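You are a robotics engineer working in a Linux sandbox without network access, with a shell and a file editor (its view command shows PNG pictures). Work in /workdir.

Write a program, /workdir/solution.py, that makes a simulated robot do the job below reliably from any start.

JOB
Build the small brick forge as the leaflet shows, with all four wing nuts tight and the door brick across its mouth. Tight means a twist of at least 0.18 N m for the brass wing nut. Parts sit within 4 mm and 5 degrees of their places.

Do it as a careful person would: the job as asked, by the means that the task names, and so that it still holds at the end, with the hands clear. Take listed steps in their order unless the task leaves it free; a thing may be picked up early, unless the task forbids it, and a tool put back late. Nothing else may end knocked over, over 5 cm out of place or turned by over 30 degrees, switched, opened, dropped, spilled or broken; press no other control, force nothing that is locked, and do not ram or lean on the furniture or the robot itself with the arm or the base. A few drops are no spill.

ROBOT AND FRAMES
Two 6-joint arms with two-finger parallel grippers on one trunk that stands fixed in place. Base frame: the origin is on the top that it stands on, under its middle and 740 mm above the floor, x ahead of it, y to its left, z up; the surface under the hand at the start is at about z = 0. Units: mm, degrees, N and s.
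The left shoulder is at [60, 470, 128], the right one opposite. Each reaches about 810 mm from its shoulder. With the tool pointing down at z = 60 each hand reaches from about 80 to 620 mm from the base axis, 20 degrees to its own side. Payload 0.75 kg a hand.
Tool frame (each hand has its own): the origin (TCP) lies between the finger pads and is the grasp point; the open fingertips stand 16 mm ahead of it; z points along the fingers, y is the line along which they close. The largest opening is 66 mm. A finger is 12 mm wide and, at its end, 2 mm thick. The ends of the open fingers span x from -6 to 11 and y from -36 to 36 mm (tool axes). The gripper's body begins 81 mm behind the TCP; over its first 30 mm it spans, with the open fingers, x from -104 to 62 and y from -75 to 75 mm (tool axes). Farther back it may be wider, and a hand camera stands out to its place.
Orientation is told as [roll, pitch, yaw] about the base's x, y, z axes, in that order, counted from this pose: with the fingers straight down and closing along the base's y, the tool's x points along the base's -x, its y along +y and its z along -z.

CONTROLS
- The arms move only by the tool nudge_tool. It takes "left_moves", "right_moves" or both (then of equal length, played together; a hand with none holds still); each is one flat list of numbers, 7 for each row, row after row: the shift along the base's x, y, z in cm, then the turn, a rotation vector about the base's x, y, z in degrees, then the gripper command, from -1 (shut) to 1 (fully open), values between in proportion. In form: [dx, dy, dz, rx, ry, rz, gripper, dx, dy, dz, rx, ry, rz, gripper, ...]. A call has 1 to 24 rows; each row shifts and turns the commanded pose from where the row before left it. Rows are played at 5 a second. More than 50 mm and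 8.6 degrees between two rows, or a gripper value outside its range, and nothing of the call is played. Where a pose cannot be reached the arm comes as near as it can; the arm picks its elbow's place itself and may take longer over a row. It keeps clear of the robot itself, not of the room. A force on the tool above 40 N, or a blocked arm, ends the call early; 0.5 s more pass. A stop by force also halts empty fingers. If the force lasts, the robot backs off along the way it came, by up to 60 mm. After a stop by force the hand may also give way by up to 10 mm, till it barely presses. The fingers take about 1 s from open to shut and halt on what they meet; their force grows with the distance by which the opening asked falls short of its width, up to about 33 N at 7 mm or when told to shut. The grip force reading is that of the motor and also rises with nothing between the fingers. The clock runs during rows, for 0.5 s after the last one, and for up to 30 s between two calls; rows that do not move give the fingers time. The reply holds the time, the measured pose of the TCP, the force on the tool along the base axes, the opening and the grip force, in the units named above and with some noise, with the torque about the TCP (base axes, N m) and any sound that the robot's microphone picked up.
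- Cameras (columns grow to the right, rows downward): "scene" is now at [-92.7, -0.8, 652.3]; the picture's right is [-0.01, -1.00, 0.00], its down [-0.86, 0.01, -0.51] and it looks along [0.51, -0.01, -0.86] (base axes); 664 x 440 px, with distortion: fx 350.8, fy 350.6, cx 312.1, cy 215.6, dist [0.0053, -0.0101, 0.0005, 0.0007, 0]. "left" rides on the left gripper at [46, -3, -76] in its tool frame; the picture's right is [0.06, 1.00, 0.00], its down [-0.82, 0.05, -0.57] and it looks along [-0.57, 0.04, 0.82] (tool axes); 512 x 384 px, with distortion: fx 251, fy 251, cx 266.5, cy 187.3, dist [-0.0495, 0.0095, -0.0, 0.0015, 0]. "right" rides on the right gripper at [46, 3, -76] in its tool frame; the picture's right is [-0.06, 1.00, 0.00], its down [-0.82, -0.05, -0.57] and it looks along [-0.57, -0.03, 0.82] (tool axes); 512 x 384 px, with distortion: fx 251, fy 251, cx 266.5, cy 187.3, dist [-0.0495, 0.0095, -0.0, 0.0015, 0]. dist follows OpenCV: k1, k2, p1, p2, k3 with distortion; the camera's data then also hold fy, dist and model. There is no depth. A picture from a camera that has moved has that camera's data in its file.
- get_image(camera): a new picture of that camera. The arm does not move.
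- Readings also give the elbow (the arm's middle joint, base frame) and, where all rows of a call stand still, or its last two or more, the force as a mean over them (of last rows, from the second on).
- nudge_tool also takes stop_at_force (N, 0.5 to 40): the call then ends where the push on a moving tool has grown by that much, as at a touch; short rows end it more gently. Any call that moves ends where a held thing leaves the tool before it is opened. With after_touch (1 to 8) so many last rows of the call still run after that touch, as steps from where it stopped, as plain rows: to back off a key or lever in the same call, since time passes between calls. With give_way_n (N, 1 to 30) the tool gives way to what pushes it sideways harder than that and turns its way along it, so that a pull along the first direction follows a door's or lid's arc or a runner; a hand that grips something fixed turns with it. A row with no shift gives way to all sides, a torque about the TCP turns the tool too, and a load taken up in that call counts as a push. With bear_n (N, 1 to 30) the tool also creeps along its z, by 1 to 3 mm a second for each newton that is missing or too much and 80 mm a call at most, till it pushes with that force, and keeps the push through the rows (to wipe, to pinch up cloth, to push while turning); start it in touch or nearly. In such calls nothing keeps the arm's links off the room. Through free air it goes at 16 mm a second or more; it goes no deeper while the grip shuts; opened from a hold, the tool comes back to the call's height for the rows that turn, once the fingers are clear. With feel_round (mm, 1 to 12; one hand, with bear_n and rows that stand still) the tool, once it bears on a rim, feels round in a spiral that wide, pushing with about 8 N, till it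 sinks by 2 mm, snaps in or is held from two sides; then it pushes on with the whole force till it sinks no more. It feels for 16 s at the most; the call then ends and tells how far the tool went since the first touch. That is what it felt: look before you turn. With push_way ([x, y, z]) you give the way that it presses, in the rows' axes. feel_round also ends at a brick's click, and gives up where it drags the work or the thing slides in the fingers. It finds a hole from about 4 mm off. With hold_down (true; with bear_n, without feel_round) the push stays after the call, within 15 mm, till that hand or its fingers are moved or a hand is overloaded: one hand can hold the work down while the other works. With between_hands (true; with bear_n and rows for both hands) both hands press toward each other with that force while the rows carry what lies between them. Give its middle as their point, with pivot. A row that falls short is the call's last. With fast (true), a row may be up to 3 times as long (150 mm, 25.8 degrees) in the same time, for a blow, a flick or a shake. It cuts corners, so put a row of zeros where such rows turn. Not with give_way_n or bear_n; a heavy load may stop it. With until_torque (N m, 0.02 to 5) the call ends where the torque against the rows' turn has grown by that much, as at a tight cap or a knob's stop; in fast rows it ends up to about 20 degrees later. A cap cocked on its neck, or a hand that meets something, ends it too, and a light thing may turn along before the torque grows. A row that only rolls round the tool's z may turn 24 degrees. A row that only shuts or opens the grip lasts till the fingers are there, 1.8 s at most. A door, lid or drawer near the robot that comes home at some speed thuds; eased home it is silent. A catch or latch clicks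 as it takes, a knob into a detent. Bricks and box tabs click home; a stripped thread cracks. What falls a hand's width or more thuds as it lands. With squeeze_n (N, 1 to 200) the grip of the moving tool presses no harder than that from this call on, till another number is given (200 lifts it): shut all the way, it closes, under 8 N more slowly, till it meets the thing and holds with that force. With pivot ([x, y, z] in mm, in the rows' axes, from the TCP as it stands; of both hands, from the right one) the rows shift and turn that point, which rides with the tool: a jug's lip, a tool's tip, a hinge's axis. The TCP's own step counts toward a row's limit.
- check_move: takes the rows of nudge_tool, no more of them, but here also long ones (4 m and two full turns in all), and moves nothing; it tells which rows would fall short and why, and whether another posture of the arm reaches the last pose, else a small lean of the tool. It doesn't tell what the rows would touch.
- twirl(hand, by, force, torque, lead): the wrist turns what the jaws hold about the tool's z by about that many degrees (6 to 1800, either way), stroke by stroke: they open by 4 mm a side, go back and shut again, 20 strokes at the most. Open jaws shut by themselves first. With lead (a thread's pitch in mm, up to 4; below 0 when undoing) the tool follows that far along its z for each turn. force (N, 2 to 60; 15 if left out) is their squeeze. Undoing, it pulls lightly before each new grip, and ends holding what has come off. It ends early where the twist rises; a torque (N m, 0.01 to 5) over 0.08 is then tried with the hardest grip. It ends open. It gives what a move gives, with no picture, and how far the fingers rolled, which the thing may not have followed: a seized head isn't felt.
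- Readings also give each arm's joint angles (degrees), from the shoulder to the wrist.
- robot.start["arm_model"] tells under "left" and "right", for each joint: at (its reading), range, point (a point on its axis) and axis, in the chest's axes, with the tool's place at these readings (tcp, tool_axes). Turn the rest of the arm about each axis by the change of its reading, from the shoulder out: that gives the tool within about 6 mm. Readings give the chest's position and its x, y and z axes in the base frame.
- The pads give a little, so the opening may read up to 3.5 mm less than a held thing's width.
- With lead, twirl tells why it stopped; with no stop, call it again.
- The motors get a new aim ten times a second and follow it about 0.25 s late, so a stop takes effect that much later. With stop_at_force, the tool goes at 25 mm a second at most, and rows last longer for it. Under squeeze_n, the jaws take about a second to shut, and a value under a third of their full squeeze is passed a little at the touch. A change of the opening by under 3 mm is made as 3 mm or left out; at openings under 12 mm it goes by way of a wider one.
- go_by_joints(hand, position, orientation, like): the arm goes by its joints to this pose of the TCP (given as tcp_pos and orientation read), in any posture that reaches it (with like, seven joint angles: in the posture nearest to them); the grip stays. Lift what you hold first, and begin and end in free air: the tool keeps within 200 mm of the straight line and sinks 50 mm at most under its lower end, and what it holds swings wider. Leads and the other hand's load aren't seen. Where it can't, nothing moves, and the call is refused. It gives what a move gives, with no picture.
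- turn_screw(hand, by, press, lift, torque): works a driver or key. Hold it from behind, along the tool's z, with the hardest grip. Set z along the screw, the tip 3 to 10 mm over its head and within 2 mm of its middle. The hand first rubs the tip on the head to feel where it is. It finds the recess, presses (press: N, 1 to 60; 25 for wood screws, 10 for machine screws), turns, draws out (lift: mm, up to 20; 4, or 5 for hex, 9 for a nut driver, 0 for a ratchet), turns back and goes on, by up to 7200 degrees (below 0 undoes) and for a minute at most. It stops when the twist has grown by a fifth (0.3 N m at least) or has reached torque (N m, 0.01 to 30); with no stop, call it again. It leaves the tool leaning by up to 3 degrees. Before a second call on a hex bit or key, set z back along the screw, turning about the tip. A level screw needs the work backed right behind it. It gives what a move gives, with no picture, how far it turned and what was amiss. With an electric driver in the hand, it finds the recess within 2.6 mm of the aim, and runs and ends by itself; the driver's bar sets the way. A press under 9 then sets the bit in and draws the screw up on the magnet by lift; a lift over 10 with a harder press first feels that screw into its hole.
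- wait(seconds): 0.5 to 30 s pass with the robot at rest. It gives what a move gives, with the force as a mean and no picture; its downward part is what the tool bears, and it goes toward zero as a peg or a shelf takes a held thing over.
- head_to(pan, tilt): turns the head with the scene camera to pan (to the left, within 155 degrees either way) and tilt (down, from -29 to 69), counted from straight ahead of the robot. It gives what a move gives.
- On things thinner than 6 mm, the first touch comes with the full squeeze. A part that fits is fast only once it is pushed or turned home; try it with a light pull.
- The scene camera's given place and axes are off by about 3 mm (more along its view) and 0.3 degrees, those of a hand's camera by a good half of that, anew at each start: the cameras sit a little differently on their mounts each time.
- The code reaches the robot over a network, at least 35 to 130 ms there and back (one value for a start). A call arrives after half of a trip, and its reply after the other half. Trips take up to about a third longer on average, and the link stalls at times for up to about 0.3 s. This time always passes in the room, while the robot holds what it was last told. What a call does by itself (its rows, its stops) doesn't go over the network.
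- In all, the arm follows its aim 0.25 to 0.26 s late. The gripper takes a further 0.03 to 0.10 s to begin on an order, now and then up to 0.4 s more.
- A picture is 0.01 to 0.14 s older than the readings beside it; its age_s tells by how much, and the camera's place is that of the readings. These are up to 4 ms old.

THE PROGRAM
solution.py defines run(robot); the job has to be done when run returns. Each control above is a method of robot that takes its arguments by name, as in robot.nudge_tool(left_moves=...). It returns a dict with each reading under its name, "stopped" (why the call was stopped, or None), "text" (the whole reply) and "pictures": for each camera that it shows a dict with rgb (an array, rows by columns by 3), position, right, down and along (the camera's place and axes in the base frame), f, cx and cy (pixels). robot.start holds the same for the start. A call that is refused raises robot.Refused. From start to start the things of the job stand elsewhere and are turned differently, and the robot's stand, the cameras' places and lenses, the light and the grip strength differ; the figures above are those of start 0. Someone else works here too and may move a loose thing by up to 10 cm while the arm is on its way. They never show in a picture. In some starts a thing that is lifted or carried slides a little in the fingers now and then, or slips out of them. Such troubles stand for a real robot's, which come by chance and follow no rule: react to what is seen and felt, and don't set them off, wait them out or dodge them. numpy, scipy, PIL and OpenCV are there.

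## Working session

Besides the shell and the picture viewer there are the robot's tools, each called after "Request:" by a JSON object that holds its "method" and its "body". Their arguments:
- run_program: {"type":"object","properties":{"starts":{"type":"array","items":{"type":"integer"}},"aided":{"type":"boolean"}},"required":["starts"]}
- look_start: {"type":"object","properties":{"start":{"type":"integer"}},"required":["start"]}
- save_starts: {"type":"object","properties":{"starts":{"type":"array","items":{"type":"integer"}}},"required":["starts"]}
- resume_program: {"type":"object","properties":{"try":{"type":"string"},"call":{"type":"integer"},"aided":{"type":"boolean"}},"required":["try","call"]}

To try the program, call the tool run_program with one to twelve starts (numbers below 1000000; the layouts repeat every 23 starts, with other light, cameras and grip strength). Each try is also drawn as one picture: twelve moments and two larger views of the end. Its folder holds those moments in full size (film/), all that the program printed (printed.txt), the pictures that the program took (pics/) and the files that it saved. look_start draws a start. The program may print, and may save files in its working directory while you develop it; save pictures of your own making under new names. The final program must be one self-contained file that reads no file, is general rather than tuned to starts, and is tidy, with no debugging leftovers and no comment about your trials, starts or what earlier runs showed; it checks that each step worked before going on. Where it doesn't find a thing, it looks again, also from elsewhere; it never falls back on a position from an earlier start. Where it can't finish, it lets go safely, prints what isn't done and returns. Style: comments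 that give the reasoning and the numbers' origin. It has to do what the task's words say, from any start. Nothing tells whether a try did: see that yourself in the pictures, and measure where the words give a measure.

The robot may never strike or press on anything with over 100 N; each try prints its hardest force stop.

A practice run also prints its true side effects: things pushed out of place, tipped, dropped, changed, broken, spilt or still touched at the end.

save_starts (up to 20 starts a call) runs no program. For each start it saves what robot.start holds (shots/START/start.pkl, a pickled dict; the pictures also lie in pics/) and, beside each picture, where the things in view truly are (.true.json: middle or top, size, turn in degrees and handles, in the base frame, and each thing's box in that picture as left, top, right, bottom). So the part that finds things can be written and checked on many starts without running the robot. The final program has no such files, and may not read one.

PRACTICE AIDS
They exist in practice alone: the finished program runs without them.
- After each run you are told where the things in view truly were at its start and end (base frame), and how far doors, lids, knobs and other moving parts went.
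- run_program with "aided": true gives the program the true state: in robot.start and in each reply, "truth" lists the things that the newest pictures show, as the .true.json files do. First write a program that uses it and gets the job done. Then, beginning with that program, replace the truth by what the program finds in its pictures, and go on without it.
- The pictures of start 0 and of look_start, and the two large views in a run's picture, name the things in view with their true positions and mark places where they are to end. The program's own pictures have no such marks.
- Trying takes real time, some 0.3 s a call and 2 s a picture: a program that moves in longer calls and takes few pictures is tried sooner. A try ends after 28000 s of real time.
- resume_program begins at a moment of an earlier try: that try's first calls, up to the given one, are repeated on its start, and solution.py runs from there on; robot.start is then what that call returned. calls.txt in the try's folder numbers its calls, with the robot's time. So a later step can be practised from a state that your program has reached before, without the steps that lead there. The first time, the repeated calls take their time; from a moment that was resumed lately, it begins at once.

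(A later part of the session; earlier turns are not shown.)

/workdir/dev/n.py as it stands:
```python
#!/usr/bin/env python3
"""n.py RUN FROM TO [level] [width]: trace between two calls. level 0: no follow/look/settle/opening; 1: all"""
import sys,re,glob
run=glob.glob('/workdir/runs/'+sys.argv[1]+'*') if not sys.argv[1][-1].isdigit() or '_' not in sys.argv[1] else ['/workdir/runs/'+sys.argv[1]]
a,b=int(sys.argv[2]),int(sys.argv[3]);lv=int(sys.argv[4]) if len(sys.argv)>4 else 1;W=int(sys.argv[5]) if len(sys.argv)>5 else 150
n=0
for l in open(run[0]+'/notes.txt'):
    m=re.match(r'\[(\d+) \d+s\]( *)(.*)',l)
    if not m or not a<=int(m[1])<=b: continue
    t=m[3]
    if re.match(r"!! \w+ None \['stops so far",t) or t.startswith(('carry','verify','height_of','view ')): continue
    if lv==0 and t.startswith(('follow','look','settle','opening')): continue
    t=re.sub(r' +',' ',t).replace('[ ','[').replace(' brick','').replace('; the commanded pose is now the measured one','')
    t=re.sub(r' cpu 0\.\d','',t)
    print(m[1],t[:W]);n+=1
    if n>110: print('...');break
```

Request:
{"method": "run_program", "body": {"starts": [196,197,198,199,200,201,202,203,204,205,206,207], "aided": true}}

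```text
start 196: the program ran to its end; ended at 2131 s after 1175 calls; force stops 0; side effects: none; picture: runs/038_start196/film.png
truly, at the start (base frame, mm): forge base middle [323.0, -132.0, 74.0], turned -85.0 degrees; wall brick middle [184.0, 40.0, 16.0], turned -84.0 degrees; wall brick middle [251.0, 122.0, 16.0], turned -79.0 degrees; wall brick middle [77.0, 234.0, 16.0], turned 31.0 degrees; wall brick middle [182.0, 309.0, 16.0], turned 171.0 degrees; short brick middle [385.0, 58.0, 16.0], turned -85.0 degrees; roof brick middle [316.0, -292.0, 16.0], turned -180.0 degrees; clamp strap middle [301.0, -387.0, 15.0], turned 9.0 degrees; short brick middle [627.0, 214.0, 16.0], turned -62.0 degrees; roof brick middle [135.0, -161.0, 16.0], turned -69.0 degrees; clamp strap middle [310.0, -442.0, 15.0], turned 9.0 degrees; burner brick middle [440.0, -430.0, 28.0], turned 96.0 degrees; gas burner middle [359.0, 368.0, 74.0], turned 23.0 degrees; door brick middle [504.0, 18.0, 37.0], turned -60.0 degrees; brass wing nut middle [489.0, -189.0, 5.0], turned 100.0 degrees; brass wing nut middle [231.0, -545.0, 5.0], turned -156.0 degrees
truly, at the end (base frame, mm): forge base middle [322.0, -133.0, 74.0], turned -85.0 degrees; wall brick middle [338.0, -72.0, 54.0], turned -84.0 degrees; wall brick middle [350.0, -189.0, 54.0], turned 95.0 degrees; wall brick middle [339.0, -71.0, 86.0], turned -85.0 degrees; wall brick middle [350.0, -189.0, 86.0], turned -85.0 degrees; roof brick middle [395.0, -125.0, 118.0], turned 96.0 degrees; clamp strap middle [395.0, -125.0, 136.0], turned 95.0 degrees; roof brick middle [293.0, -136.0, 118.0], turned 95.0 degrees; clamp strap middle [293.0, -135.0, 136.0], turned -85.0 degrees; burner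 brick middle [344.0, -132.0, 130.0], turned 96.0 degrees; gas burner middle [344.0, -132.0, 181.0], turned 57.0 degrees; door brick middle [250.0, -141.0, 75.0], turned -84.0 degrees; brass wing nut middle [288.0, -77.0, 148.0], turned 6.0 degrees; brass wing nut middle [299.0, -194.0, 148.0], turned -176.0 degrees; brass wing nut middle [400.0, -185.0, 148.0], turned -35.0 degrees; brass wing nut middle [389.0, -67.0, 148.0], turned 176.0 degrees
The forge is built and its wing nuts are tight.
calls 1175 time 2130.6 cpu 283 done 17 troubles 2 MB 355

start 197: the program ran to its end; ended at 1849 s after 1082 calls; force stops 0; side effects: none; picture: runs/038_start197/film.png
truly, at the start (base frame, mm): forge base middle [295.0, -20.0, 74.0], turned -89.0 degrees; wall brick middle [275.0, 115.0, 16.0], turned -89.0 degrees; wall brick middle [74.0, 140.0, 16.0], turned 92.0 degrees; wall brick middle [184.0, 251.0, 16.0], turned -100.0 degrees; wall brick middle [304.0, 400.0, 16.0], turned -134.0 degrees; short brick middle [325.0, 219.0, 16.0], turned -34.0 degrees; roof brick middle [48.0, -210.0, 16.0], turned -20.0 degrees; clamp strap middle [278.0, -409.0, 15.0], turned 15.0 degrees; short brick middle [527.0, 316.0, 16.0], turned 61.0 degrees; roof brick middle [229.0, -226.0, 16.0], turned -80.0 degrees; clamp strap middle [293.0, -463.0, 15.0], turned 15.0 degrees; burner brick middle [457.0, -228.0, 28.0], turned -5.0 degrees; gas burner middle [448.0, 287.0, 74.0], turned -45.0 degrees; door brick middle [452.0, 165.0, 37.0], turned 126.0 degrees; brass wing nut middle [440.0, -75.0, 5.0], turned 99.0 degrees; brass wing nut middle [272.0, -568.0, 5.0], turned -10.0 degrees
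truly, at the end (base frame, mm): forge base middle [295.0, -20.0, 74.0], turned -89.0 degrees; wall brick middle [316.0, 40.0, 54.0], turned -89.0 degrees; wall brick middle [317.0, -78.0, 54.0], turned 91.0 degrees; wall brick middle [316.0, 40.0, 86.0], turned -89.0 degrees; wall brick middle [319.0, -79.0, 86.0], turned 91.0 degrees; roof brick middle [267.0, -21.0, 118.0], turned -89.0 degrees; clamp strap middle [368.0, -20.0, 136.0], turned 91.0 degrees; roof brick middle [368.0, -20.0, 118.0], turned 91.0 degrees; clamp strap middle [266.0, -21.0, 136.0], turned 90.0 degrees; burner brick middle [317.0, -19.0, 130.0], turned 91.0 degrees; gas burner middle [318.0, -19.0, 181.0], turned 85.0 degrees; door brick middle [223.0, -22.0, 75.0], turned -89.0 degrees; brass wing nut middle [367.0, 40.0, 148.0], turned -35.0 degrees; brass wing nut middle [265.0, 39.0, 148.0], turned 122.0 degrees; brass wing nut middle [369.0, -78.0, 148.0], turned -165.0 degrees; brass wing nut middle [267.0, -79.0, 148.0], turned 169.0 degrees
The forge is built and its wing nuts are tight.
calls 1082 time 1849.2 cpu 201 done 17 troubles 0 MB 355

start 198: the program ran to its end; ended at 2016 s after 1121 calls; force stops 1, the hardest at 40 N; side effects: none; picture: runs/038_start198/film.png
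truly, at the start (base frame, mm): forge base middle [342.0, 23.0, 74.0], turned -88.0 degrees; wall brick middle [336.0, 157.0, 16.0], turned -89.0 degrees; wall brick middle [256.0, 259.0, 16.0], turned -102.0 degrees; wall brick middle [599.0, 340.0, 16.0], turned -124.0 degrees; wall brick middle [217.0, 351.0, 16.0], turned 108.0 degrees; short brick middle [486.0, 202.0, 16.0], turned 97.0 degrees; roof brick middle [146.0, -129.0, 16.0], turned -79.0 degrees; clamp strap middle [354.0, -332.0, 15.0], turned 7.0 degrees; short brick middle [288.0, 509.0, 16.0], turned -8.0 degrees; roof brick middle [541.0, -305.0, 16.0], turned -106.0 degrees; clamp strap middle [361.0, -388.0, 15.0], turned 7.0 degrees; burner brick middle [322.0, -198.0, 28.0], turned -143.0 degrees; gas burner middle [515.0, 497.0, 74.0], turned 132.0 degrees; door brick middle [514.0, 57.0, 37.0], turned -96.0 degrees; brass wing nut middle [384.0, -480.0, 5.0], turned -138.0 degrees; brass wing nut middle [44.0, -270.0, 5.0], turned -81.0 degrees
truly, at the end (base frame, mm): forge base middle [342.0, 23.0, 74.0], turned -88.0 degrees; wall brick middle [365.0, -36.0, 54.0], turned -88.0 degrees; wall brick middle [360.0, 83.0, 54.0], turned -87.0 degrees; wall brick middle [365.0, -35.0, 86.0], turned -88.0 degrees; wall brick middle [360.0, 83.0, 86.0], turned 93.0 degrees; roof brick middle [414.0, 26.0, 118.0], turned -88.0 degrees; clamp strap middle [414.0, 26.0, 136.0], turned -89.0 degrees; roof brick middle [313.0, 21.0, 118.0], turned 92.0 degrees; clamp strap middle [312.0, 21.0, 136.0], turned 91.0 degrees; burner brick middle [363.0, 24.0, 130.0], turned 93.0 degrees; gas burner middle [362.0, 25.0, 181.0], turned 88.0 degrees; door brick middle [270.0, 20.0, 75.0], turned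 -88.0 degrees; brass wing nut middle [315.0, -37.0, 148.0], turned -165.0 degrees; brass wing nut middle [310.0, 81.0, 148.0], turned -91.0 degrees; brass wing nut middle [412.0, 85.0, 148.0], turned -63.0 degrees; brass wing nut middle [417.0, -33.0, 148.0], turned 160.0 degrees
The forge is built and its wing nuts are tight.
calls 1121 time 2015.8 cpu 320 done 17 troubles 8 MB 355

start 199: the program ran to its end; ended at 2225 s after 1256 calls; force stops 0; side effects: none; picture: runs/038_start199/film.png
truly, at the start (base frame, mm): forge base middle [315.0, -91.0, 74.0], turned -92.0 degrees; wall brick middle [298.0, 69.0, 16.0], turned -92.0 degrees; wall brick middle [280.0, 129.0, 16.0], turned -89.0 degrees; wall brick middle [286.0, 215.0, 16.0], turned -115.0 degrees; wall brick middle [209.0, 330.0, 16.0], turned 106.0 degrees; short brick middle [487.0, -51.0, 16.0], turned -133.0 degrees; roof brick middle [122.0, -212.0, 16.0], turned -73.0 degrees; clamp strap middle [286.0, -462.0, 15.0], turned 2.0 degrees; short brick middle [532.0, 264.0, 16.0], turned 34.0 degrees; roof brick middle [495.0, -323.0, 16.0], turned -84.0 degrees; clamp strap middle [289.0, -518.0, 15.0], turned 2.0 degrees; burner brick middle [357.0, -320.0, 28.0], turned -25.0 degrees; gas burner middle [629.0, 278.0, 74.0], turned 115.0 degrees; door brick middle [469.0, 131.0, 37.0], turned -16.0 degrees; brass wing nut middle [643.0, -352.0, 5.0], turned -101.0 degrees; brass wing nut middle [64.0, -347.0, 5.0], turned 86.0 degrees
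truly, at the end (base frame, mm): forge base middle [315.0, -91.0, 74.0], turned -92.0 degrees; wall brick middle [338.0, -33.0, 54.0], turned -92.0 degrees; wall brick middle [334.0, -152.0, 54.0], turned -92.0 degrees; wall brick middle [340.0, -34.0, 86.0], turned -92.0 degrees; wall brick middle [335.0, -150.0, 86.0], turned 88.0 degrees; roof brick middle [286.0, -89.0, 118.0], turned -92.0 degrees; clamp strap middle [387.0, -93.0, 136.0], turned 88.0 degrees; roof brick middle [388.0, -95.0, 118.0], turned 88.0 degrees; clamp strap middle [286.0, -89.0, 136.0], turned 87.0 degrees; burner brick middle [336.0, -93.0, 130.0], turned 88.0 degrees; gas burner middle [336.0, -94.0, 181.0], turned 90.0 degrees; door brick middle [242.0, -89.0, 75.0], turned -92.0 degrees; brass wing nut middle [390.0, -35.0, 148.0], turned -26.0 degrees; brass wing nut middle [288.0, -31.0, 148.0], turned -162.0 degrees; brass wing nut middle [283.0, -149.0, 148.0], turned 131.0 degrees; brass wing nut middle [385.0, -153.0, 148.0], turned 160.0 degrees
The forge is built and its wing nuts are tight.
calls 1256 time 2225.2 cpu 329 done 17 troubles 3 MB 355

start 200: the program ran to its end; ended at 1885 s after 1077 calls; force stops 0; side effects: none; picture: runs/038_start200/film.png
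truly, at the start (base frame, mm): forge base middle [304.0, -133.0, 74.0], turned -89.0 degrees; wall brick middle [98.0, -141.0, 16.0], turned -166.0 degrees; wall brick middle [486.0, -18.0, 16.0], turned -168.0 degrees; wall brick middle [206.0, 168.0, 16.0], turned -89.0 degrees; wall brick middle [214.0, 283.0, 16.0], turned -96.0 degrees; short brick middle [506.0, 298.0, 16.0], turned 73.0 degrees; roof brick middle [303.0, -342.0, 16.0], turned 101.0 degrees; clamp strap middle [290.0, -465.0, 15.0], turned -7.0 degrees; short brick middle [418.0, 430.0, 16.0], turned 166.0 degrees; roof brick middle [491.0, -255.0, 16.0], turned 106.0 degrees; clamp strap middle [283.0, -520.0, 15.0], turned -7.0 degrees; burner brick middle [468.0, -477.0, 28.0], turned 134.0 degrees; gas burner middle [340.0, 316.0, 74.0], turned -5.0 degrees; door brick middle [486.0, 191.0, 37.0], turned 170.0 degrees; brass wing nut middle [108.0, -281.0, 5.0], turned 39.0 degrees; brass wing nut middle [384.0, -607.0, 5.0], turned 163.0 degrees
truly, at the end (base frame, mm): forge base middle [304.0, -133.0, 74.0], turned -89.0 degrees; wall brick middle [326.0, -193.0, 54.0], turned -89.0 degrees; wall brick middle [325.0, -74.0, 54.0], turned 91.0 degrees; wall brick middle [324.0, -74.0, 86.0], turned 91.0 degrees; wall brick middle [327.0, -191.0, 86.0], turned -89.0 degrees; roof brick middle [274.0, -134.0, 118.0], turned 91.0 degrees; clamp strap middle [377.0, -131.0, 136.0], turned -90.0 degrees; roof brick middle [377.0, -132.0, 118.0], turned 91.0 degrees; clamp strap middle [275.0, -133.0, 136.0], turned 90.0 degrees; burner brick middle [327.0, -133.0, 130.0], turned -89.0 degrees; gas burner middle [327.0, -134.0, 181.0], turned -123.0 degrees; door brick middle [231.0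, -134.0, 75.0], turned 90.0 degrees; brass wing nut middle [274.0, -75.0, 148.0], turned -172.0 degrees; brass wing nut middle [275.0, -193.0, 148.0], turned 132.0 degrees; brass wing nut middle [376.0, -73.0, 148.0], turned 10.0 degrees; brass wing nut middle [377.0, -191.0, 148.0], turned -21.0 degrees
The forge is built and its wing nuts are tight.
calls 1077 time 1884.8 cpu 230 done 17 troubles 0 MB 355

start 201: the program ran to its end; ended at 1908 s after 1073 calls; force stops 0; side effects: none; picture: runs/038_start201/film.png
truly, at the start (base frame, mm): forge base middle [311.0, -64.0, 74.0], turned -90.0 degrees; wall brick middle [129.0, 74.0, 16.0], turned -28.0 degrees; wall brick middle [240.0, 164.0, 16.0], turned 16.0 degrees; wall brick middle [351.0, 382.0, 16.0], turned -2.0 degrees; wall brick middle [216.0, 373.0, 16.0], turned -55.0 degrees; short brick middle [339.0, 188.0, 16.0], turned -128.0 degrees; roof brick middle [83.0, -134.0, 16.0], turned -123.0 degrees; clamp strap middle [291.0, -433.0, 15.0], turned 10.0 degrees; short brick middle [557.0, 236.0, 16.0], turned 139.0 degrees; roof brick middle [257.0, -290.0, 16.0], turned 63.0 degrees; clamp strap middle [301.0, -488.0, 15.0], turned 10.0 degrees; burner brick middle [435.0, -371.0, 28.0], turned 88.0 degrees; gas burner middle [447.0, 243.0, 74.0], turned -74.0 degrees; door brick middle [462.0, 120.0, 37.0], turned -42.0 degrees; brass wing nut middle [514.0, -328.0, 5.0], turned 86.0 degrees; brass wing nut middle [507.0, -107.0, 5.0], turned -69.0 degrees
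truly, at the end (base frame, mm): forge base middle [311.0, -64.0, 74.0], turned -90.0 degrees; wall brick middle [332.0, -124.0, 54.0], turned 89.0 degrees; wall brick middle [333.0, -5.0, 54.0], turned 90.0 degrees; wall brick middle [332.0, -5.0, 86.0], turned 89.0 degrees; wall brick middle [332.0, -123.0, 86.0], turned -91.0 degrees; roof brick middle [281.0, -64.0, 118.0], turned -91.0 degrees; clamp strap middle [383.0, -64.0, 136.0], turned 89.0 degrees; roof brick middle [384.0, -64.0, 118.0], turned 89.0 degrees; clamp strap middle [281.0, -64.0, 136.0], turned 89.0 degrees; burner brick middle [331.0, -65.0, 130.0], turned 90.0 degrees; gas burner middle [331.0, -65.0, 181.0], turned -61.0 degrees; door brick middle [238.0, -63.0, 75.0], turned 89.0 degrees; brass wing nut middle [282.0, -5.0, 148.0], turned 20.0 degrees; brass wing nut middle [383.0, -124.0, 148.0], turned -8.0 degrees; brass wing nut middle [384.0, -6.0, 148.0], turned 104.0 degrees; brass wing nut middle [281.0, -123.0, 148.0], turned -170.0 degrees
The forge is built and its wing nuts are tight.
calls 1073 time 1908.0 cpu 237 done 17 troubles 2 MB 357

start 202: the program ran to its end; ended at 2030 s after 1182 calls; force stops 0; side effects: none; picture: runs/038_start202/film.png
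truly, at the start (base frame, mm): forge base middle [309.0, -113.0, 74.0], turned -86.0 degrees; wall brick middle [178.0, 50.0, 16.0], turned -84.0 degrees; wall brick middle [426.0, 95.0, 16.0], turned -89.0 degrees; wall brick middle [269.0, 195.0, 16.0], turned -82.0 degrees; wall brick middle [338.0, 344.0, 16.0], turned -15.0 degrees; short brick middle [150.0, 311.0, 16.0], turned 66.0 degrees; roof brick middle [109.0, -131.0, 16.0], turned 71.0 degrees; clamp strap middle [277.0, -494.0, 15.0], turned 11.0 degrees; short brick middle [526.0, 327.0, 16.0], turned -13.0 degrees; roof brick middle [538.0, -415.0, 16.0], turned -109.0 degrees; clamp strap middle [288.0, -549.0, 15.0], turned 11.0 degrees; burner brick middle [333.0, -328.0, 28.0], turned 107.0 degrees; gas burner middle [465.0, 13.0, 74.0], turned -86.0 degrees; door brick middle [494.0, -123.0, 37.0], turned -49.0 degrees; brass wing nut middle [294.0, -652.0, 5.0], turned -32.0 degrees; brass wing nut middle [416.0, -320.0, 5.0], turned -170.0 degrees
truly, at the end (base frame, mm): forge base middle [309.0, -113.0, 74.0], turned -86.0 degrees; wall brick middle [335.0, -170.0, 54.0], turned -86.0 degrees; wall brick middle [327.0, -52.0, 54.0], turned 93.0 degrees; wall brick middle [327.0, -53.0, 86.0], turned 94.0 degrees; wall brick middle [336.0, -169.0, 86.0], turned 94.0 degrees; roof brick middle [381.0, -108.0, 118.0], turned -86.0 degrees; clamp strap middle [382.0, -108.0, 136.0], turned 94.0 degrees; roof brick middle [281.0, -114.0, 118.0], turned -86.0 degrees; clamp strap middle [280.0, -114.0, 136.0], turned 93.0 degrees; burner brick middle [331.0, -111.0, 130.0], turned 94.0 degrees; gas burner middle [332.0, -111.0, 181.0], turned -75.0 degrees; door brick middle [236.0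, -118.0, 75.0], turned -86.0 degrees; brass wing nut middle [284.0, -174.0, 148.0], turned 8.0 degrees; brass wing nut middle [276.0, -56.0, 148.0], turned -165.0 degrees; brass wing nut middle [386.0, -167.0, 148.0], turned -167.0 degrees; brass wing nut middle [378.0, -49.0, 148.0], turned -168.0 degrees
The forge is built and its wing nuts are tight.
calls 1182 time 2030.2 cpu 232 done 17 troubles 1 MB 355

start 203: the program ran to its end; ended at 1972 s after 1121 calls; force stops 0; side effects: none; picture: runs/038_start203/film.png
truly, at the start (base frame, mm): forge base middle [320.0, -114.0, 74.0], turned -91.0 degrees; wall brick middle [311.0, 52.0, 16.0], turned -87.0 degrees; wall brick middle [227.0, 132.0, 16.0], turned -76.0 degrees; wall brick middle [150.0, 214.0, 16.0], turned 99.0 degrees; wall brick middle [293.0, 300.0, 16.0], turned -74.0 degrees; short brick middle [398.0, 457.0, 16.0], turned -155.0 degrees; roof brick middle [153.0, -240.0, 16.0], turned -81.0 degrees; clamp strap middle [256.0, -443.0, 15.0], turned 14.0 degrees; short brick middle [511.0, -8.0, 16.0], turned 82.0 degrees; roof brick middle [359.0, -316.0, 16.0], turned -109.0 degrees; clamp strap middle [270.0, -497.0, 15.0], turned 14.0 degrees; burner brick middle [507.0, -276.0, 28.0], turned -110.0 degrees; gas burner middle [402.0, 138.0, 74.0], turned -168.0 degrees; door brick middle [571.0, 230.0, 37.0], turned -138.0 degrees; brass wing nut middle [428.0, -573.0, 5.0], turned -148.0 degrees; brass wing nut middle [606.0, -353.0, 5.0], turned -89.0 degrees
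truly, at the end (base frame, mm): forge base middle [320.0, -114.0, 74.0], turned -91.0 degrees; wall brick middle [341.0, -55.0, 54.0], turned 89.0 degrees; wall brick middle [340.0, -172.0, 54.0], turned -91.0 degrees; wall brick middle [342.0, -56.0, 86.0], turned 89.0 degrees; wall brick middle [340.0, -173.0, 86.0], turned 89.0 degrees; roof brick middle [291.0, -112.0, 118.0], turned 89.0 degrees; clamp strap middle [392.0, -114.0, 136.0], turned 89.0 degrees; roof brick middle [392.0, -114.0, 118.0], turned -91.0 degrees; clamp strap middle [290.0, -112.0, 136.0], turned -91.0 degrees; burner brick middle [341.0, -115.0, 130.0], turned 90.0 degrees; gas burner middle [341.0, -116.0, 181.0], turned 94.0 degrees; door brick middle [247.0, -113.0, 75.0], turned -91.0 degrees; brass wing nut middle [290.0, -172.0, 148.0], turned 12.0 degrees; brass wing nut middle [393.0, -55.0, 148.0], turned -162.0 degrees; brass wing nut middle [392.0, -173.0, 148.0], turned -179.0 degrees; brass wing nut middle [291.0, -54.0, 148.0], turned 18.0 degrees
The forge is built and its wing nuts are tight.
calls 1121 time 1971.9 cpu 253 done 17 troubles 6 MB 355

start 204: the program ran to its end; ended at 1853 s after 1070 calls; force stops 0; side effects: none; picture: runs/038_start204/film.png
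truly, at the start (base frame, mm): forge base middle [313.0, -90.0, 74.0], turned -90.0 degrees; wall brick middle [116.0, -2.0, 16.0], turned -176.0 degrees; wall brick middle [294.0, 181.0, 16.0], turned -70.0 degrees; wall brick middle [373.0, 85.0, 16.0], turned -90.0 degrees; wall brick middle [346.0, 423.0, 16.0], turned -115.0 degrees; short brick middle [489.0, -50.0, 16.0], turned -155.0 degrees; roof brick middle [48.0, -172.0, 16.0], turned 143.0 degrees; clamp strap middle [371.0, -445.0, 15.0], turned 2.0 degrees; short brick middle [197.0, 73.0, 16.0], turned 70.0 degrees; roof brick middle [320.0, -294.0, 16.0], turned 96.0 degrees; clamp strap middle [372.0, -501.0, 15.0], turned 2.0 degrees; burner brick middle [447.0, -317.0, 28.0], turned -179.0 degrees; gas burner middle [480.0, 215.0, 74.0], turned 63.0 degrees; door brick middle [563.0, 251.0, 37.0], turned 66.0 degrees; brass wing nut middle [244.0, -435.0, 5.0], turned 156.0 degrees; brass wing nut middle [388.0, -563.0, 5.0], turned 83.0 degrees
truly, at the end (base frame, mm): forge base middle [313.0, -90.0, 74.0], turned -90.0 degrees; wall brick middle [335.0, -150.0, 54.0], turned -90.0 degrees; wall brick middle [334.0, -30.0, 86.0], turned -90.0 degrees; wall brick middle [334.0, -31.0, 54.0], turned -89.0 degrees; wall brick middle [335.0, -149.0, 86.0], turned 90.0 degrees; roof brick middle [284.0, -91.0, 118.0], turned -89.0 degrees; clamp strap middle [385.0, -90.0, 136.0], turned 90.0 degrees; roof brick middle [385.0, -91.0, 118.0], turned -90.0 degrees; clamp strap middle [283.0, -91.0, 136.0], turned 90.0 degrees; burner brick middle [336.0, -90.0, 130.0], turned -90.0 degrees; gas burner middle [335.0, -89.0, 181.0], turned -70.0 degrees; door brick middle [240.0, -90.0, 75.0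], turned 90.0 degrees; brass wing nut middle [284.0, -31.0, 148.0], turned 16.0 degrees; brass wing nut middle [284.0, -149.0, 148.0], turned 10.0 degrees; brass wing nut middle [386.0, -149.0, 148.0], turned -174.0 degrees; brass wing nut middle [386.0, -31.0, 148.0], turned 65.0 degrees
The forge is built and its wing nuts are tight.
calls 1070 time 1853.0 cpu 207 done 17 troubles 1 MB 355

start 205: the program ran to its end; ended at 2000 s after 1130 calls; force stops 1, the hardest at 40 N; side effects: none; picture: runs/038_start205/film.png
truly, at the start (base frame, mm): forge base middle [308.0, -95.0, 74.0], turned -84.0 degrees; wall brick middle [264.0, 62.0, 16.0], turned -93.0 degrees; wall brick middle [100.0, -119.0, 16.0], turned 40.0 degrees; wall brick middle [303.0, 171.0, 16.0], turned 79.0 degrees; wall brick middle [271.0, 290.0, 16.0], turned 48.0 degrees; short brick middle [112.0, 112.0, 16.0], turned 152.0 degrees; roof brick middle [86.0, -279.0, 16.0], turned -43.0 degrees; clamp strap middle [262.0, -429.0, 15.0], turned 2.0 degrees; short brick middle [500.0, -178.0, 16.0], turned -118.0 degrees; roof brick middle [247.0, -309.0, 16.0], turned -66.0 degrees; clamp strap middle [263.0, -485.0, 15.0], turned 2.0 degrees; burner brick middle [380.0, -303.0, 28.0], turned -91.0 degrees; gas burner middle [636.0, 250.0, 74.0], turned 131.0 degrees; door brick middle [654.0, 177.0, 37.0], turned -180.0 degrees; brass wing nut middle [443.0, -373.0, 5.0], turned -160.0 degrees; brass wing nut middle [609.0, -343.0, 5.0], turned -88.0 degrees
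truly, at the end (base frame, mm): forge base middle [308.0, -96.0, 74.0], turned -84.0 degrees; wall brick middle [323.0, -35.0, 54.0], turned 96.0 degrees; wall brick middle [335.0, -152.0, 54.0], turned -84.0 degrees; wall brick middle [324.0, -36.0, 86.0], turned 96.0 degrees; wall brick middle [335.0, -153.0, 86.0], turned 96.0 degrees; roof brick middle [279.0, -98.0, 118.0], turned -84.0 degrees; clamp strap middle [379.0, -87.0, 136.0], turned 96.0 degrees; roof brick middle [379.0, -89.0, 118.0], turned -84.0 degrees; clamp strap middle [279.0, -98.0, 136.0], turned -85.0 degrees; burner brick middle [330.0, -93.0, 130.0], turned -84.0 degrees; gas burner middle [330.0, -93.0, 181.0], turned 86.0 degrees; door brick middle [236.0, -103.0, 75.0], turned 95.0 degrees; brass wing nut middle [374.0, -29.0, 148.0], turned 89.0 degrees; brass wing nut middle [285.0, -157.0, 148.0], turned -174.0 degrees; brass wing nut middle [273.0, -40.0, 148.0], turned -156.0 degrees; brass wing nut middle [386.0, -147.0, 148.0], turned -174.0 degrees
The forge is built and its wing nuts are tight.
calls 1130 time 1999.6 cpu 257 done 17 troubles 1 MB 355

start 206: the program ran to its end; ended at 2148 s after 1185 calls; force stops 0; side effects: none; picture: runs/038_start206/film.png
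truly, at the start (base frame, mm): forge base middle [313.0, -90.0, 74.0], turned -90.0 degrees; wall brick middle [246.0, 61.0, 16.0], turned -104.0 degrees; wall brick middle [226.0, 151.0, 16.0], turned -86.0 degrees; wall brick middle [323.0, 210.0, 16.0], turned -91.0 degrees; wall brick middle [253.0, 273.0, 16.0], turned -96.0 degrees; short brick middle [209.0, 405.0, 16.0], turned 83.0 degrees; roof brick middle [222.0, -364.0, 16.0], turned 156.0 degrees; clamp strap middle [346.0, -455.0, 15.0], turned 1.0 degrees; short brick middle [401.0, 74.0, 16.0], turned 136.0 degrees; roof brick middle [142.0, -162.0, 16.0], turned 101.0 degrees; clamp strap middle [348.0, -511.0, 15.0], turned 1.0 degrees; burner brick middle [458.0, -325.0, 28.0], turned -25.0 degrees; gas burner middle [487.0, 144.0, 74.0], turned -88.0 degrees; door brick middle [495.0, -155.0, 37.0], turned 77.0 degrees; brass wing nut middle [598.0, -383.0, 5.0], turned 34.0 degrees; brass wing nut middle [628.0, -447.0, 5.0], turned 64.0 degrees
truly, at the end (base frame, mm): forge base middle [313.0, -90.0, 74.0], turned -90.0 degrees; wall brick middle [335.0, -30.0, 54.0], turned 90.0 degrees; wall brick middle [334.0, -149.0, 54.0], turned 90.0 degrees; wall brick middle [334.0, -30.0, 86.0], turned 90.0 degrees; wall brick middle [334.0, -150.0, 86.0], turned 90.0 degrees; roof brick middle [284.0, -90.0, 118.0], turned 90.0 degrees; clamp strap middle [385.0, -90.0, 136.0], turned 90.0 degrees; roof brick middle [386.0, -90.0, 118.0], turned 90.0 degrees; clamp strap middle [284.0, -89.0, 136.0], turned -91.0 degrees; burner brick middle [336.0, -92.0, 130.0], turned 90.0 degrees; gas burner middle [336.0, -91.0, 181.0], turned 141.0 degrees; door brick middle [242.0, -89.0, 75.0],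 turned -90.0 degrees; brass wing nut middle [284.0, -31.0, 148.0], turned -160.0 degrees; brass wing nut middle [284.0, -149.0, 148.0], turned -167.0 degrees; brass wing nut middle [386.0, -31.0, 148.0], turned 127.0 degrees; brass wing nut middle [386.0, -149.0, 148.0], turned -177.0 degrees
The forge is built and its wing nuts are tight.
calls 1185 time 2147.8 cpu 270 done 17 troubles 4 MB 355

start 207: the program ran to its end; ended at 1792 s after 999 calls; force stops 0; side effects: none; picture: runs/038_start207/film.png
truly, at the start (base frame, mm): forge base middle [196.0, -31.0, 74.0], turned -88.0 degrees; wall brick middle [240.0, 113.0, 16.0], turned -97.0 degrees; wall brick middle [260.0, 189.0, 16.0], turned -88.0 degrees; wall brick middle [319.0, 255.0, 16.0], turned -85.0 degrees; wall brick middle [265.0, 444.0, 16.0], turned -4.0 degrees; short brick middle [526.0, 230.0, 16.0], turned -132.0 degrees; roof brick middle [180.0, -246.0, 16.0], turned -89.0 degrees; clamp strap middle [234.0, -445.0, 15.0], turned 32.0 degrees; short brick middle [391.0, -128.0, 16.0], turned 66.0 degrees; roof brick middle [320.0, -291.0, 16.0], turned -85.0 degrees; clamp strap middle [264.0, -493.0, 15.0], turned 32.0 degrees; burner brick middle [429.0, -271.0, 28.0], turned -82.0 degrees; gas burner middle [202.0, 317.0, 74.0], turned -74.0 degrees; door brick middle [359.0, 24.0, 37.0], turned -97.0 degrees; brass wing nut middle [248.0, -334.0, 5.0], turned 109.0 degrees; brass wing nut middle [424.0, -411.0, 5.0], turned -110.0 degrees
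truly, at the end (base frame, mm): forge base middle [196.0, -31.0, 74.0], turned -88.0 degrees; wall brick middle [214.0, 29.0, 54.0], turned -88.0 degrees; wall brick middle [221.0, -89.0, 54.0], turned 92.0 degrees; wall brick middle [214.0, 29.0, 86.0], turned -87.0 degrees; wall brick middle [220.0, -90.0, 86.0], turned -88.0 degrees; roof brick middle [269.0, -28.0, 118.0], turned -88.0 degrees; clamp strap middle [268.0, -29.0, 136.0], turned 92.0 degrees; roof brick middle [166.0, -33.0, 118.0], turned -88.0 degrees; clamp strap middle [166.0, -33.0, 136.0], turned -87.0 degrees; burner brick middle [217.0, -30.0, 130.0], turned 92.0 degrees; gas burner middle [217.0, -30.0, 181.0], turned -94.0 degrees; door brick middle [121.0, -35.0, 75.0], turned 93.0 degrees; brass wing nut middle [266.0, 31.0, 148.0], turned 100.0 degrees; brass wing nut middle [169.0, -91.0, 148.0], turned -149.0 degrees; brass wing nut middle [164.0, 26.0, 148.0], turned -180.0 degrees; brass wing nut middle [271.0, -87.0, 148.0], turned -43.0 degrees
The forge is built and its wing nuts are tight.
calls 999 time 1792.4 cpu 216 done 17 troubles 0 MB 354
```

```bash
cd /workdir; python3 dev/end.py runs/038_*; for r in runs/038_*; do echo == $r; grep -E "TROUBLE|FALLEN|FORGE MOVED|limit at" $r/notes.txt | sed -E 's/ +/ /g' | cut -c1-170; done
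```

```text
038_start196 unseen [] door0@1173:2.0(1,-2,0)/1 clamp0@1173:1.9(1,2,-0)/0 roof0@1173:1.9(1,2,0)/1 maxyaw 90.0
038_start197 unseen [] short0@1029:2.1(1,-1,0)/0 gas0@1080:1.7(2,1,-0)/0 door0@1080:1.7(1,-1,0)/0 maxyaw 90.0
038_start198 unseen [] gas0@1119:2.0(-1,1,-0)/0 door0@1119:1.5(1,-0,0)/0 short0@1083:1.5(-1,0,0)/0 maxyaw 90.0
038_start199 unseen [] gas0@1254:2.4(-0,-2,-0)/0 wall1@1254:1.9(1,-1,0)/-90 short1@1166:1.6(-1,1,0)/1 maxyaw 90.0
038_start200 unseen [] gas0@1075:2.1(1,-1,-0)/0 short1@1013:1.6(2,1,0)/0 burner0@1075:1.5(1,-0,0)/0 maxyaw 90.0
038_start201 unseen [] gas0@1071:1.9(-2,-1,-0)/0 short1@1020:1.8(-2,-1,0)/-1 burner0@1071:1.8(-2,-1,0)/0 maxyaw 90.0
038_start202 unseen [] wall3@1181:2.0(2,1,0)/-90 roof1@1181:1.8(1,1,0)/0 gas0@1181:1.7(2,0,-0)/0 maxyaw 90.0
038_start203 unseen [] gas0@1119:1.8(-0,-2,-0)/0 clamp1@1119:1.6(-1,1,-0)/0 wall0@1119:1.6(-2,0,0)/-90 maxyaw 90.0
038_start204 unseen [] burner0@1068:1.5(2,0,0)/0 clamp1@1068:1.2(-0,-1,-0)/0 gas0@1068:1.2(0,1,-0)/0 maxyaw 90.0
038_start205 unseen [] clamp0@1128:1.9(-1,2,-0)/0 short1@1008:1.3(-0,-1,0)/0 door0@1128:1.3(1,1,0)/-1 maxyaw 90.0
038_start206 unseen [] door0@1183:2.7(2,1,0)/0 burner0@1183:2.5(2,-2,0)/0 gas0@1183:1.9(2,-1,-0)/0 maxyaw 90.0
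038_start207 unseen [] door0@997:2.1(-2,-1,0)/1 wall2@997:1.5(1,0,0)/-90 wall0@997:1.5(-1,0,0)/-90 maxyaw 90.0
== runs/038_start196
[744 1356s] TROUBLE the right arm was stopped: out of reach
[1154 2097s] TROUBLE the door brick does not go down
== runs/038_start197
[293 495s] FORGE MOVED [1.3 0.4] [1.0, 0.79]
== runs/038_start198
[268 442s] TROUBLE the roof brick sits 25.9 mm and 0.2 degrees off
[543 915s] TROUBLE the right arm was stopped: out of reach
[547 931s] TROUBLE the right arm was stopped: out of reach
[558 958s] !! nudge_tool stopped in row 1 (right hand): the force on the tool passed its limit at 40 N (the readings are from after the stop); the commanded pose is now t
[559 959s] TROUBLE the fingers closed to 45.2 mm on the wing nut
[568 983s] TROUBLE the right arm was stopped: out of reach
[572 1004s] TROUBLE the right arm was stopped: out of reach
[576 1025s] TROUBLE the right arm was stopped: out of reach
[580 1047s] TROUBLE the right arm was stopped: out of reach
== runs/038_start199
[130 226s] TROUBLE the right arm was stopped: stopped in row 12 (right hand): the held thing left the tool; the commanded pose is now the measured one
[922 1595s] TROUBLE no way to bring the wing nut to its place
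[960 1710s] TROUBLE the right arm was stopped: out of reach
== runs/038_start200
== runs/038_start201
[62 113s] TROUBLE the wall brick is not where it was
[78 149s] TROUBLE the wall brick sits badly in the fingers
== runs/038_start202
[346 606s] TROUBLE the right arm was stopped: stopped in row 9 (right hand): the held thing left the tool; the commanded pose is now the measured one
== runs/038_start203
[102 195s] TROUBLE the right arm was stopped: stopped in row 13 (right hand): the held thing left the tool; the commanded pose is now the measured one
[136 262s] TROUBLE the short brick is not where it was
[144 292s] TROUBLE the short brick is not where it was
[156 314s] TROUBLE the left arm was stopped: stopped in row 5 (left hand): the held thing left the tool; the commanded pose is now the measured one
[162 320s] TROUBLE the short brick is not where it was seen
[292 545s] TROUBLE the right arm was stopped: stopped in row 1 (right hand): the held thing left the tool; the commanded pose is now the measured one
== runs/038_start204
[275 463s] TROUBLE the right arm was stopped: stopped in row 6 (right hand): the held thing left the tool; the commanded pose is now the measured one
== runs/038_start205
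[1018 1809s] FORGE MOVED [0.7 0.4] [0.95, 1.0, 0.75, 0.5]
[1087 1900s] !! nudge_tool stopped in row 9 (left hand): the force on the tool passed its limit at 40 N (the readings are from after the stop); the commanded pose is now 
[1087 1900s] TROUBLE the left arm was stopped: stopped in row 9 (left hand): the force on the tool passed its limit at 40 N (the readings are from after the stop); the co
[1114 1975s] FORGE MOVED [1.4 0.2] [0.76, 0.54, 0.9, 0.83, 0.54, 0.86, 0.33]
== runs/038_start206
[238 435s] TROUBLE the left arm was stopped: out of reach
[247 452s] TROUBLE the left arm was stopped: stopped in row 5 (left hand): the held thing left the tool; the commanded pose is now the measured one
[386 676s] TROUBLE the right arm was stopped: stopped in row 4 (right hand): the held thing left the tool; the commanded pose is now the measured one
[1073 1941s] TROUBLE the burner is not where it was
[1094 1987s] FORGE MOVED [0.2 0.1] [0.17, 0.67, 1.0]
== runs/038_start207
```

```bash
cd /workdir; cat dev/tn.py | head -30; python3 dev/tn.py runs/038_* 2>&1 | cut -c1-200 | head -70
```

```text
import re,sys
for d in sys.argv[1:]:
    out=[];cur=None
    for l in open(d+'/notes.txt'):
        t=re.sub(r'^\[\d+ \d+s\]\s*','',l)
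        if t.startswith('screw_down'): cur=dict(s='',tw=0,lean=0,h=0);out.append(cur)
        elif cur is None: continue
        elif t.startswith('run_down'): cur['s']+='f'
        elif t.startswith('tighten'): cur['s']+='T'
        elif t.startswith('height '): cur['h']=float(t.split()[1])
        elif t.startswith('roll'):
            m=re.search(r'lean (\S+) q3 \S+ tw (\S+) w \S+ (\S+)',t);cur['lean'],cur['tw'],cur['w']=map(float,m.groups())
    print(d[-8:],' | '.join(f"{c['s']:8s} l{c['lean']:.0f} tw{c['tw']:.2f} h{c['h']:.1f}" for c in out))
start196 ffT      l1 tw0.70 h1.0 | ffT      l0 tw0.41 h0.9 | fffT     l0 tw0.68 h1.4 | ffT      l0 tw0.48 h1.0
start197 ffT      l0 tw0.42 h1.1 | ffT      l1 tw0.51 h1.3 | ffT      l0 tw0.50 h0.5 | ffT      l0 tw0.44 h1.3
start198 ffT      l0 tw0.47 h0.8 | ffT      l10 tw0.40 h0.9 | ffT      l0 tw0.54 h1.3 | ffT      l0 tw0.46 h1.1
start199 ffTfT    l4 tw0.45 h1.2 | fffT     l0 tw0.48 h0.9 | ffT      l0 tw0.43 h1.1 | ffT      l0 tw0.50 h1.8
start200 ffT      l0 tw0.47 h0.8 | ffT      l0 tw0.46 h1.1 | ffT      l0 tw0.51 h0.8 | fffT     l1 tw0.44 h1.6
start201 fffT     l10 tw0.57 h1.2 | fffT     l0 tw0.54 h0.8 | ffT      l0 tw0.44 h1.4 | ffT      l0 tw0.45 h0.8
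start202 ffT      l0 tw0.43 h1.0 | ffT      l0 tw0.45 h1.3 | ffTT     l0 tw0.52 h1.2 | ffT      l0 tw0.41 h0.9
start203 ffT      l0 tw0.44 h0.8 | ffT      l0 tw0.45 h0.9 | ffT      l0 tw0.43 h1.1 | ffT      l0 tw0.43 h0.9
start204 ffT      l4 tw0.42 h0.6 | ffT      l0 tw0.42 h0.7 | ffTfT    l0 tw0.43 h0.9 | ffT      l0 tw0.45 h0.2
start205 ffT      l2 tw0.45 h0.9 | ffT      l0 tw0.49 h0.6 | ffT      l0 tw0.45 h0.8 | ffT      l0 tw0.45 h0.9
start206 fffT     l6 tw0.43 h0.4 | ffT      l0 tw0.42 h0.7 | ffT      l0 tw0.44 h1.2 | ffT      l0 tw0.51 h0.8
start207 ffT      l0 tw0.45 h0.9 | ffT      l0 tw0.49 h1.0 | ffT      l0 tw0.45 h1.2 | ffT      l0 tw0.48 h1.3
```

```bash
cd /workdir; python3 dev/n.py 038_start198 536 600 2 230 | cut -c1-250
```

```text
536 look left corr [0. 0. -0.3] 0.1 door b:0.95 burner:0.88 strap:0.84 roof b:0.93 base:0.87 roof b:1.00 strap:0.40 wall b:0.75 wall b:0.77 wing n:0.94(0.7,24.3)
536 height 0.78 wing nut@[417.1 89. 139.9]/-64 [([342.0, 23.0, 74.0], -88.0), ([412.0, 85.0, 148.0], -64.0)]
537 CHECKPOINT step 11 call 537
537 step 11
538 look scene base:0.94 burner:0.92 roof b:1.00 roof b:0.97 strap:0.99 strap:0.98 wall b:0.76 wall b:0.88 wall b:0.43 wall b:0.78 short :0.73 short :1.00 door b:0.83
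538 inspect wing nut@[163.9 -327.6 0. ]/0
539 follow 1 42 lag [1.9 0.3 -1.1] at [228.1 539.7 271.1] q3 112 F [5.2, 1.0, 3.3] w 42.3
540 follow 1 42 lag [0.4 1.5 0.2] at [104.4 -285.4 92.6] q3 136 F [0.1, 1.9, 3.4] w 66.1
541 look right corr [-0. 0.1 -0. ] 0.0 burner:0.79
541 found [('wing nut@[158.6 -323.7 8.3]/53', 0.92)] cpu 1.0
542 look scene base:0.93 burner:0.90 roof b:0.99 roof b:0.98 strap:0.99 strap:1.00 burner:0.94 wall b:0.76 wall b:0.96 wall b:0.50 door b:0.89 wall b:0.72 short :0.40 short :0.93
542 route [5.282887310423504,Stop(right <[173.9 -335.4 16. ] y143 t136> o53 d0),Goal(<[220.9 -302.5 3.2] y-134 t20> False),Stop(right <[226.8 -308.3 22.2] y-44 t132> o42 d0)] cpu 10.5
542 grasp wing nut@[158.6 -323.7 8.3]/53 Stop(right <[173.9 -335.4 16. ] y143 t136> o53 d0)
543 !! nudge_tool None ["right hand out of reach, approached as far as the arm can: row 6 (row 6: the arm would meet the robot's body; short by 3.0 mm and 3.0 degrees)"] 
543 TROUBLE the right arm was stopped: out of reach
543 recover
546 look scene base:0.93 burner:0.92 roof b:0.99 roof b:0.98 strap:0.99 strap:0.98 burner:0.94 wall b:0.79 wall b:0.92 wall b:0.52 door b:0.89 wall b:0.78 short :0.53 short :1.00
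546 route [9.449680385350625,Stop(right <[173.9 -335.4 16. ] y-37 t136> o53 d0),Goal(<[91.3 -178.3 3.2] y-67 t20> False),Stop(right <[99. -175. 22.2] y-157 t132> o42 d3)] cpu 11.4
546 grasp wing nut@[158.6 -323.7 8.3]/53 Stop(right <[173.9 -335.4 16. ] y-37 t136> o53 d0)
547 !! nudge_tool None ["right hand out of reach, approached as far as the arm can: row 3 (row 3: the arm would meet the robot's body; short by 1.0 mm and 3.0 degrees)"] 
547 TROUBLE the right arm was stopped: out of reach
547 recover
550 look scene base:0.95 burner:0.94 roof b:0.99 roof b:0.98 strap:0.99 strap:1.00 burner:0.93 wall b:0.76 wall b:0.92 wall b:0.52 door b:0.89 wall b:0.83 short :0.60 short :1.00
550 route [10.61747010529033,Stop(right <[167.4 -330.5 16.3] y143 t180> o53 d0),Goal(<[143.2 -311.4 9.3] y160 t112> False),Stop(right <[147.1 -301. 17.3] y-110 t180> o42 d0)] cpu 16.2
550 grasp wing nut@[158.6 -323.7 8.3]/53 Stop(right <[167.4 -330.5 16.3] y143 t180> o53 d0)
551 follow 1 42 lag [1.9 3. -0.6] at [165.5 -333.5 66.9] q3 149 F [3.8, 5.1, 0.7] w 52.9
552 look right corr [-0. -0. -0.2] 0.0 wing n:0.92
553 follow 3 14 lag [0.2 -0.7 1.7] at [167.7 -329.7 36.6] q3 152 F [1.2, 0.2, 4.8] w 52.9
554 look right corr [0. -0. -0.1] 0.0 wing n:0.97
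555 follow 1 14 lag [-0.2 0.3 -1. ] at [168.1 -330.6 27.3] q3 153 F [-0.2, 1.4, 3.9] w 52.9
555 settle [-0.2 0.3 -1. -0. -0.3 0. ] -> [-0.19 0.34 -1.02 -0.01 -0.31 0.04] 0 calls
556 follow 1 10 contact lag [0.5 -0.7 0.6] at [169.1 -327.3 21.2] q3 154 F [0.7, 0.0, 4.0] w 52.9
556 settle [0.5 -0.7 -0.3 0. 0.1 -0. ] -> [0.52 -0.68 -0.31 0.01 0.06 -0.04] 0 calls
557 follow 1 6 contact lag [-0.7 -0.9 -1.6] at [167.8 -329.1 17.5] q3 154 F [0.0, 0.3, 11.2] w 52.9
558 !! nudge_tool stopped in row 1 (right hand): the force on the tool passed its limit at 40 N (the readings are from after the stop) ['stops so far: 1, the hardest at 40 N', 'stopped in row 1 (right hand): the force on the tool pass
558 opening (24.5,) 45.2 0.2
559 opening (53,) 53.3 0.0
559 TROUBLE the fingers closed to 45.2 mm on the wing nut
559 recover
562 follow 1 14 lag [0.7 0.7 0.9] at [166.4 -330.8 24.6] q3 154 F [-0.2, -0.1, -5.8] w 53.3
563 look scene base:0.92 burner:0.90 roof b:1.00 roof b:0.98 strap:0.99 strap:1.00 burner:0.94 wall b:0.76 wall b:0.92 wall b:0.48 door b:0.89 wall b:0.72 short :0.47 short :1.00
563 route [10.662372528802482,Stop(right <[171.8 -333.1 17.3] y143 t155> o53 d0),Goal(<[181.4 -331.6 9.3] y-155 t112> False),Stop(right <[174.7 -317.2 18.3] y-65 t155> o42 d0)] cpu 14.4
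563 grasp wing nut@[159. -323.6 8.3]/53 Stop(right <[171.8 -333.1 17.3] y143 t155> o53 d0)
564 follow 2 42 lag [-2. 0.6 -0.1] at [173.7 -333.7 67.4] q3 147 F [0.1, 0.4, 4.7] w 53.3
565 look right corr [0. 0. 0.1] 0.0 wing n:0.86(0.4,0.5)
566 follow 3 14 lag [1. -0.1 0.1] at [170.3 -333.3 39.3] q3 150 F [0.6, 1.2, 4.4] w 53.3
567 look right corr [0. 0. -0.1] 0.0 wing n:0.91
568 !! nudge_tool None ["right hand out of reach, approached as far as the arm can: row 2 (row 2: the arm would meet the robot's body; short by 3.0 mm and 0.0 degrees)", 'stops so far: 1, the hardest at 40 N'] 
568 TROUBLE the right arm was stopped: out of reach
568 recover
571 look scene base:0.93 burner:0.91 roof b:0.99 roof b:0.98 strap:0.99 strap:0.98 burner:0.87 wall b:0.79 wall b:0.92 wall b:0.48 door b:0.89 wall b:0.78 short :0.60 short :1.00
571 route [11.18044039411786,Stop(right <[161.7 -326.4 16.7] y-37 t142> o53 d0),Goal(<[199.5 -336.6 9.3] y-134 t112> False),Stop(right <[196.6 -333.8 17.6] y136 t142> o42 d0)] cpu 16.3
571 grasp wing nut@[158.4 -323.9 8.4]/53 Stop(right <[161.7 -326.4 16.7] y-37 t142> o53 d0)
572 !! nudge_tool None ["right hand out of reach, approached as far as the arm can: row 4 (row 4: the arm would meet the robot's body; short by 5.0 mm and 8.0 degrees)", 'stops so far: 1, the hardest at 40 N'] 
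572 TROUBLE the right arm was stopped: out of reach
572 recover
575 look scene base:0.93 burner:0.93 roof b:0.99 roof b:0.98 strap:0.99 strap:1.00 burner:0.94 wall b:0.79 wall b:0.96 wall b:0.50 door b:0.89 wall b:0.78 short :0.53 short :0.93
575 route [11.349382052504705,Stop(right <[165.5 -329.3 17.3] y-37 t168> o53 d0),Goal(<[184.9 -321.4 9.3] y-149 t112> False),Stop(right <[180.3 -313.9 18.2] y121 t168> o42 d0)] cpu 17.8
575 grasp wing nut@[158.4 -323.9 8.4]/53 Stop(right <[165.5 -329.3 17.3] y-37 t168> o53 d0)
576 !! nudge_tool None ["right hand out of reach, approached as far as the arm can: row 1 (row 1: the arm would meet the robot's body; short by 2.0 mm and 7.0 degrees)", 'stops so far: 1, the hardest at 40 N'] 
576 TROUBLE the right arm was stopped: out of reach
576 recover
579 look scene base:0.94 burner:0.95 roof b:0.99 roof b:0.98 strap:0.99 strap:1.00 burner:0.93 wall b:0.79 wall b:0.96 wall b:0.55 door b:0.89 wall b:0.78 short :0.67 short :1.00
579 route [11.420458294187576,Stop(right <[160.8 -325.7 16. ] y143 t136> o53 d0),Goal(<[218.4 -355. 9.3] y38 t112> False),Stop(right <[220.3 -357.3 17. ] y128 t136> o42 d0)] cpu 17.4
579 grasp wing nut@[158.4 -323.9 8.4]/53 Stop(right <[160.8 -325.7 16. ] y143 t136> o53 d0)
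580 !! nudge_tool None ["right hand out of reach, approached as far as the arm can: row 3 (row 3: the arm would meet the robot's body; short by 4.0 mm and 3.0 degrees)", 'stops so far: 1, the hardest at 40 N'] 
580 TROUBLE the right arm was stopped: out of reach
580 recover
583 look scene base:0.92 burner:0.87 roof b:0.98 roof b:0.98 strap:0.99 strap:0.97 burner:0.89 wall b:0.76 wall b:0.96 wall b:0.55 door b:0.89 wall b:0.72 short :0.67 short :1.00
583 route [12.612890931977589,Stop(right <[167.3 -330.6 16.4] y143 t180> o53 d0),Goal(<[121.1 -288.6 9.3] y154 t112> False),Stop(right <[125.9 -278.6 17.3] y-116 t180> o42 d0)] cpu 14.6
583 grasp wing nut@[158.4 -323.9 8.4]/53 Stop(right <[167.3 -330.6 16.4] y143 t180> o53 d0)
584 follow 2 42 lag [-1. -0.6 -1. ] at [168.3 -330.1 67.3] q3 148 F [1.0, 0.8, 5.1] w 53.3
585 look right corr [-0. -0. -0.1] 0.0 wing n:0.93
586 follow 3 14 lag [0.6 -1.8 -0.2] at [167.1 -328.9 38.6] q3 152 F [0.3, 0.8, 4.9] w 53.3
587 look right corr [0. -0. -0.3] 0.0 wing n:0.93
588 follow 1 14 lag [0.1 -0. -0.3] at [167.7 -330.4 26.7] q3 153 F [-0.2, 1.1, 4.6] w 53.3
588 settle [0.1 -0. -0.3 0. -0.3 -0.1] -> [0.13 -0.04 -0.28 0.01 -0.27 -0.15] 0 calls
589 follow 1 10 contact lag [0.1 0.1 0.9] at [169.5 -328.3 21. ] q3 154 F [0.9, 1.4, 3.7] w 53.3
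589 settle [0.1 0.1 0. 0.1 -0.1 0.1] -> [0.12 0.14 0.04 0.14 -0.08 0.07] 0 calls
590 follow 1 6 contact lag [-0.7 -0.4 -0.9] at [168.3 -330.4 16.9] q3 154 F [-4.6, -4.9, 14.3] w 52.7
591 opening (24.5,) 32.0 23.0
592 follow 3 14 lag [0.2 0.2 0.2] at [168.4 -330. 46.7] q3 151 F [1.0, -0.8, -6.8] w 32.0
593 look right corr [0. 0. 0.] 0.0 wing n*:0.99(1.1,0.6)
593 place Goal(<[121.1 -288.6 9.3] y154 t112> False) Stop(right <[125.9 -278.6 17.3] y-116 t180> o42 d0)
594 follow 1 30 lag [0.8 -0.4 0.1] at [125.6 -277.5 36.7] q3 147 F [-1.3, -4.8, 0.4] w 32.0
595 follow 2 9 lag [-0.1 0.1 0.8] at [126.4 -277.9 18.1] q3 149 F [0.7, 0.7, 4.2] w 32.0
596 follow 1 9.0 contact lag [-0.4 -0.2 -1.3] at [126.4 -278.9 17.1] q3 149 F [-2.6, -4.1, 6.5] w 32.0
597 opening (42,) 40.9 0.1
598 follow 4 14 lag [0.3 1.1 -1.6] at [129.4 -281.7 63.9] q3 144 F [-0.9, 1.0, -6.2] w 41.9
599 look scene base:0.91 roof b:0.99 burner:0.91 roof b:0.98 strap:0.99 strap:1.00 burner:0.93 wall b:0.79 wall b:0.92 wall b:0.59 door b:0.89 wall b:0.78 short :1.00 short :0.60
599 inspect wing nut@[121.1 -288.6 9.3]/154
600 follow 1 42 lag [0.6 -1. 0.8] at [97.6 -280. 73. ] q3 143 F [0.6, -4.3, -0.7] w 66.1
```

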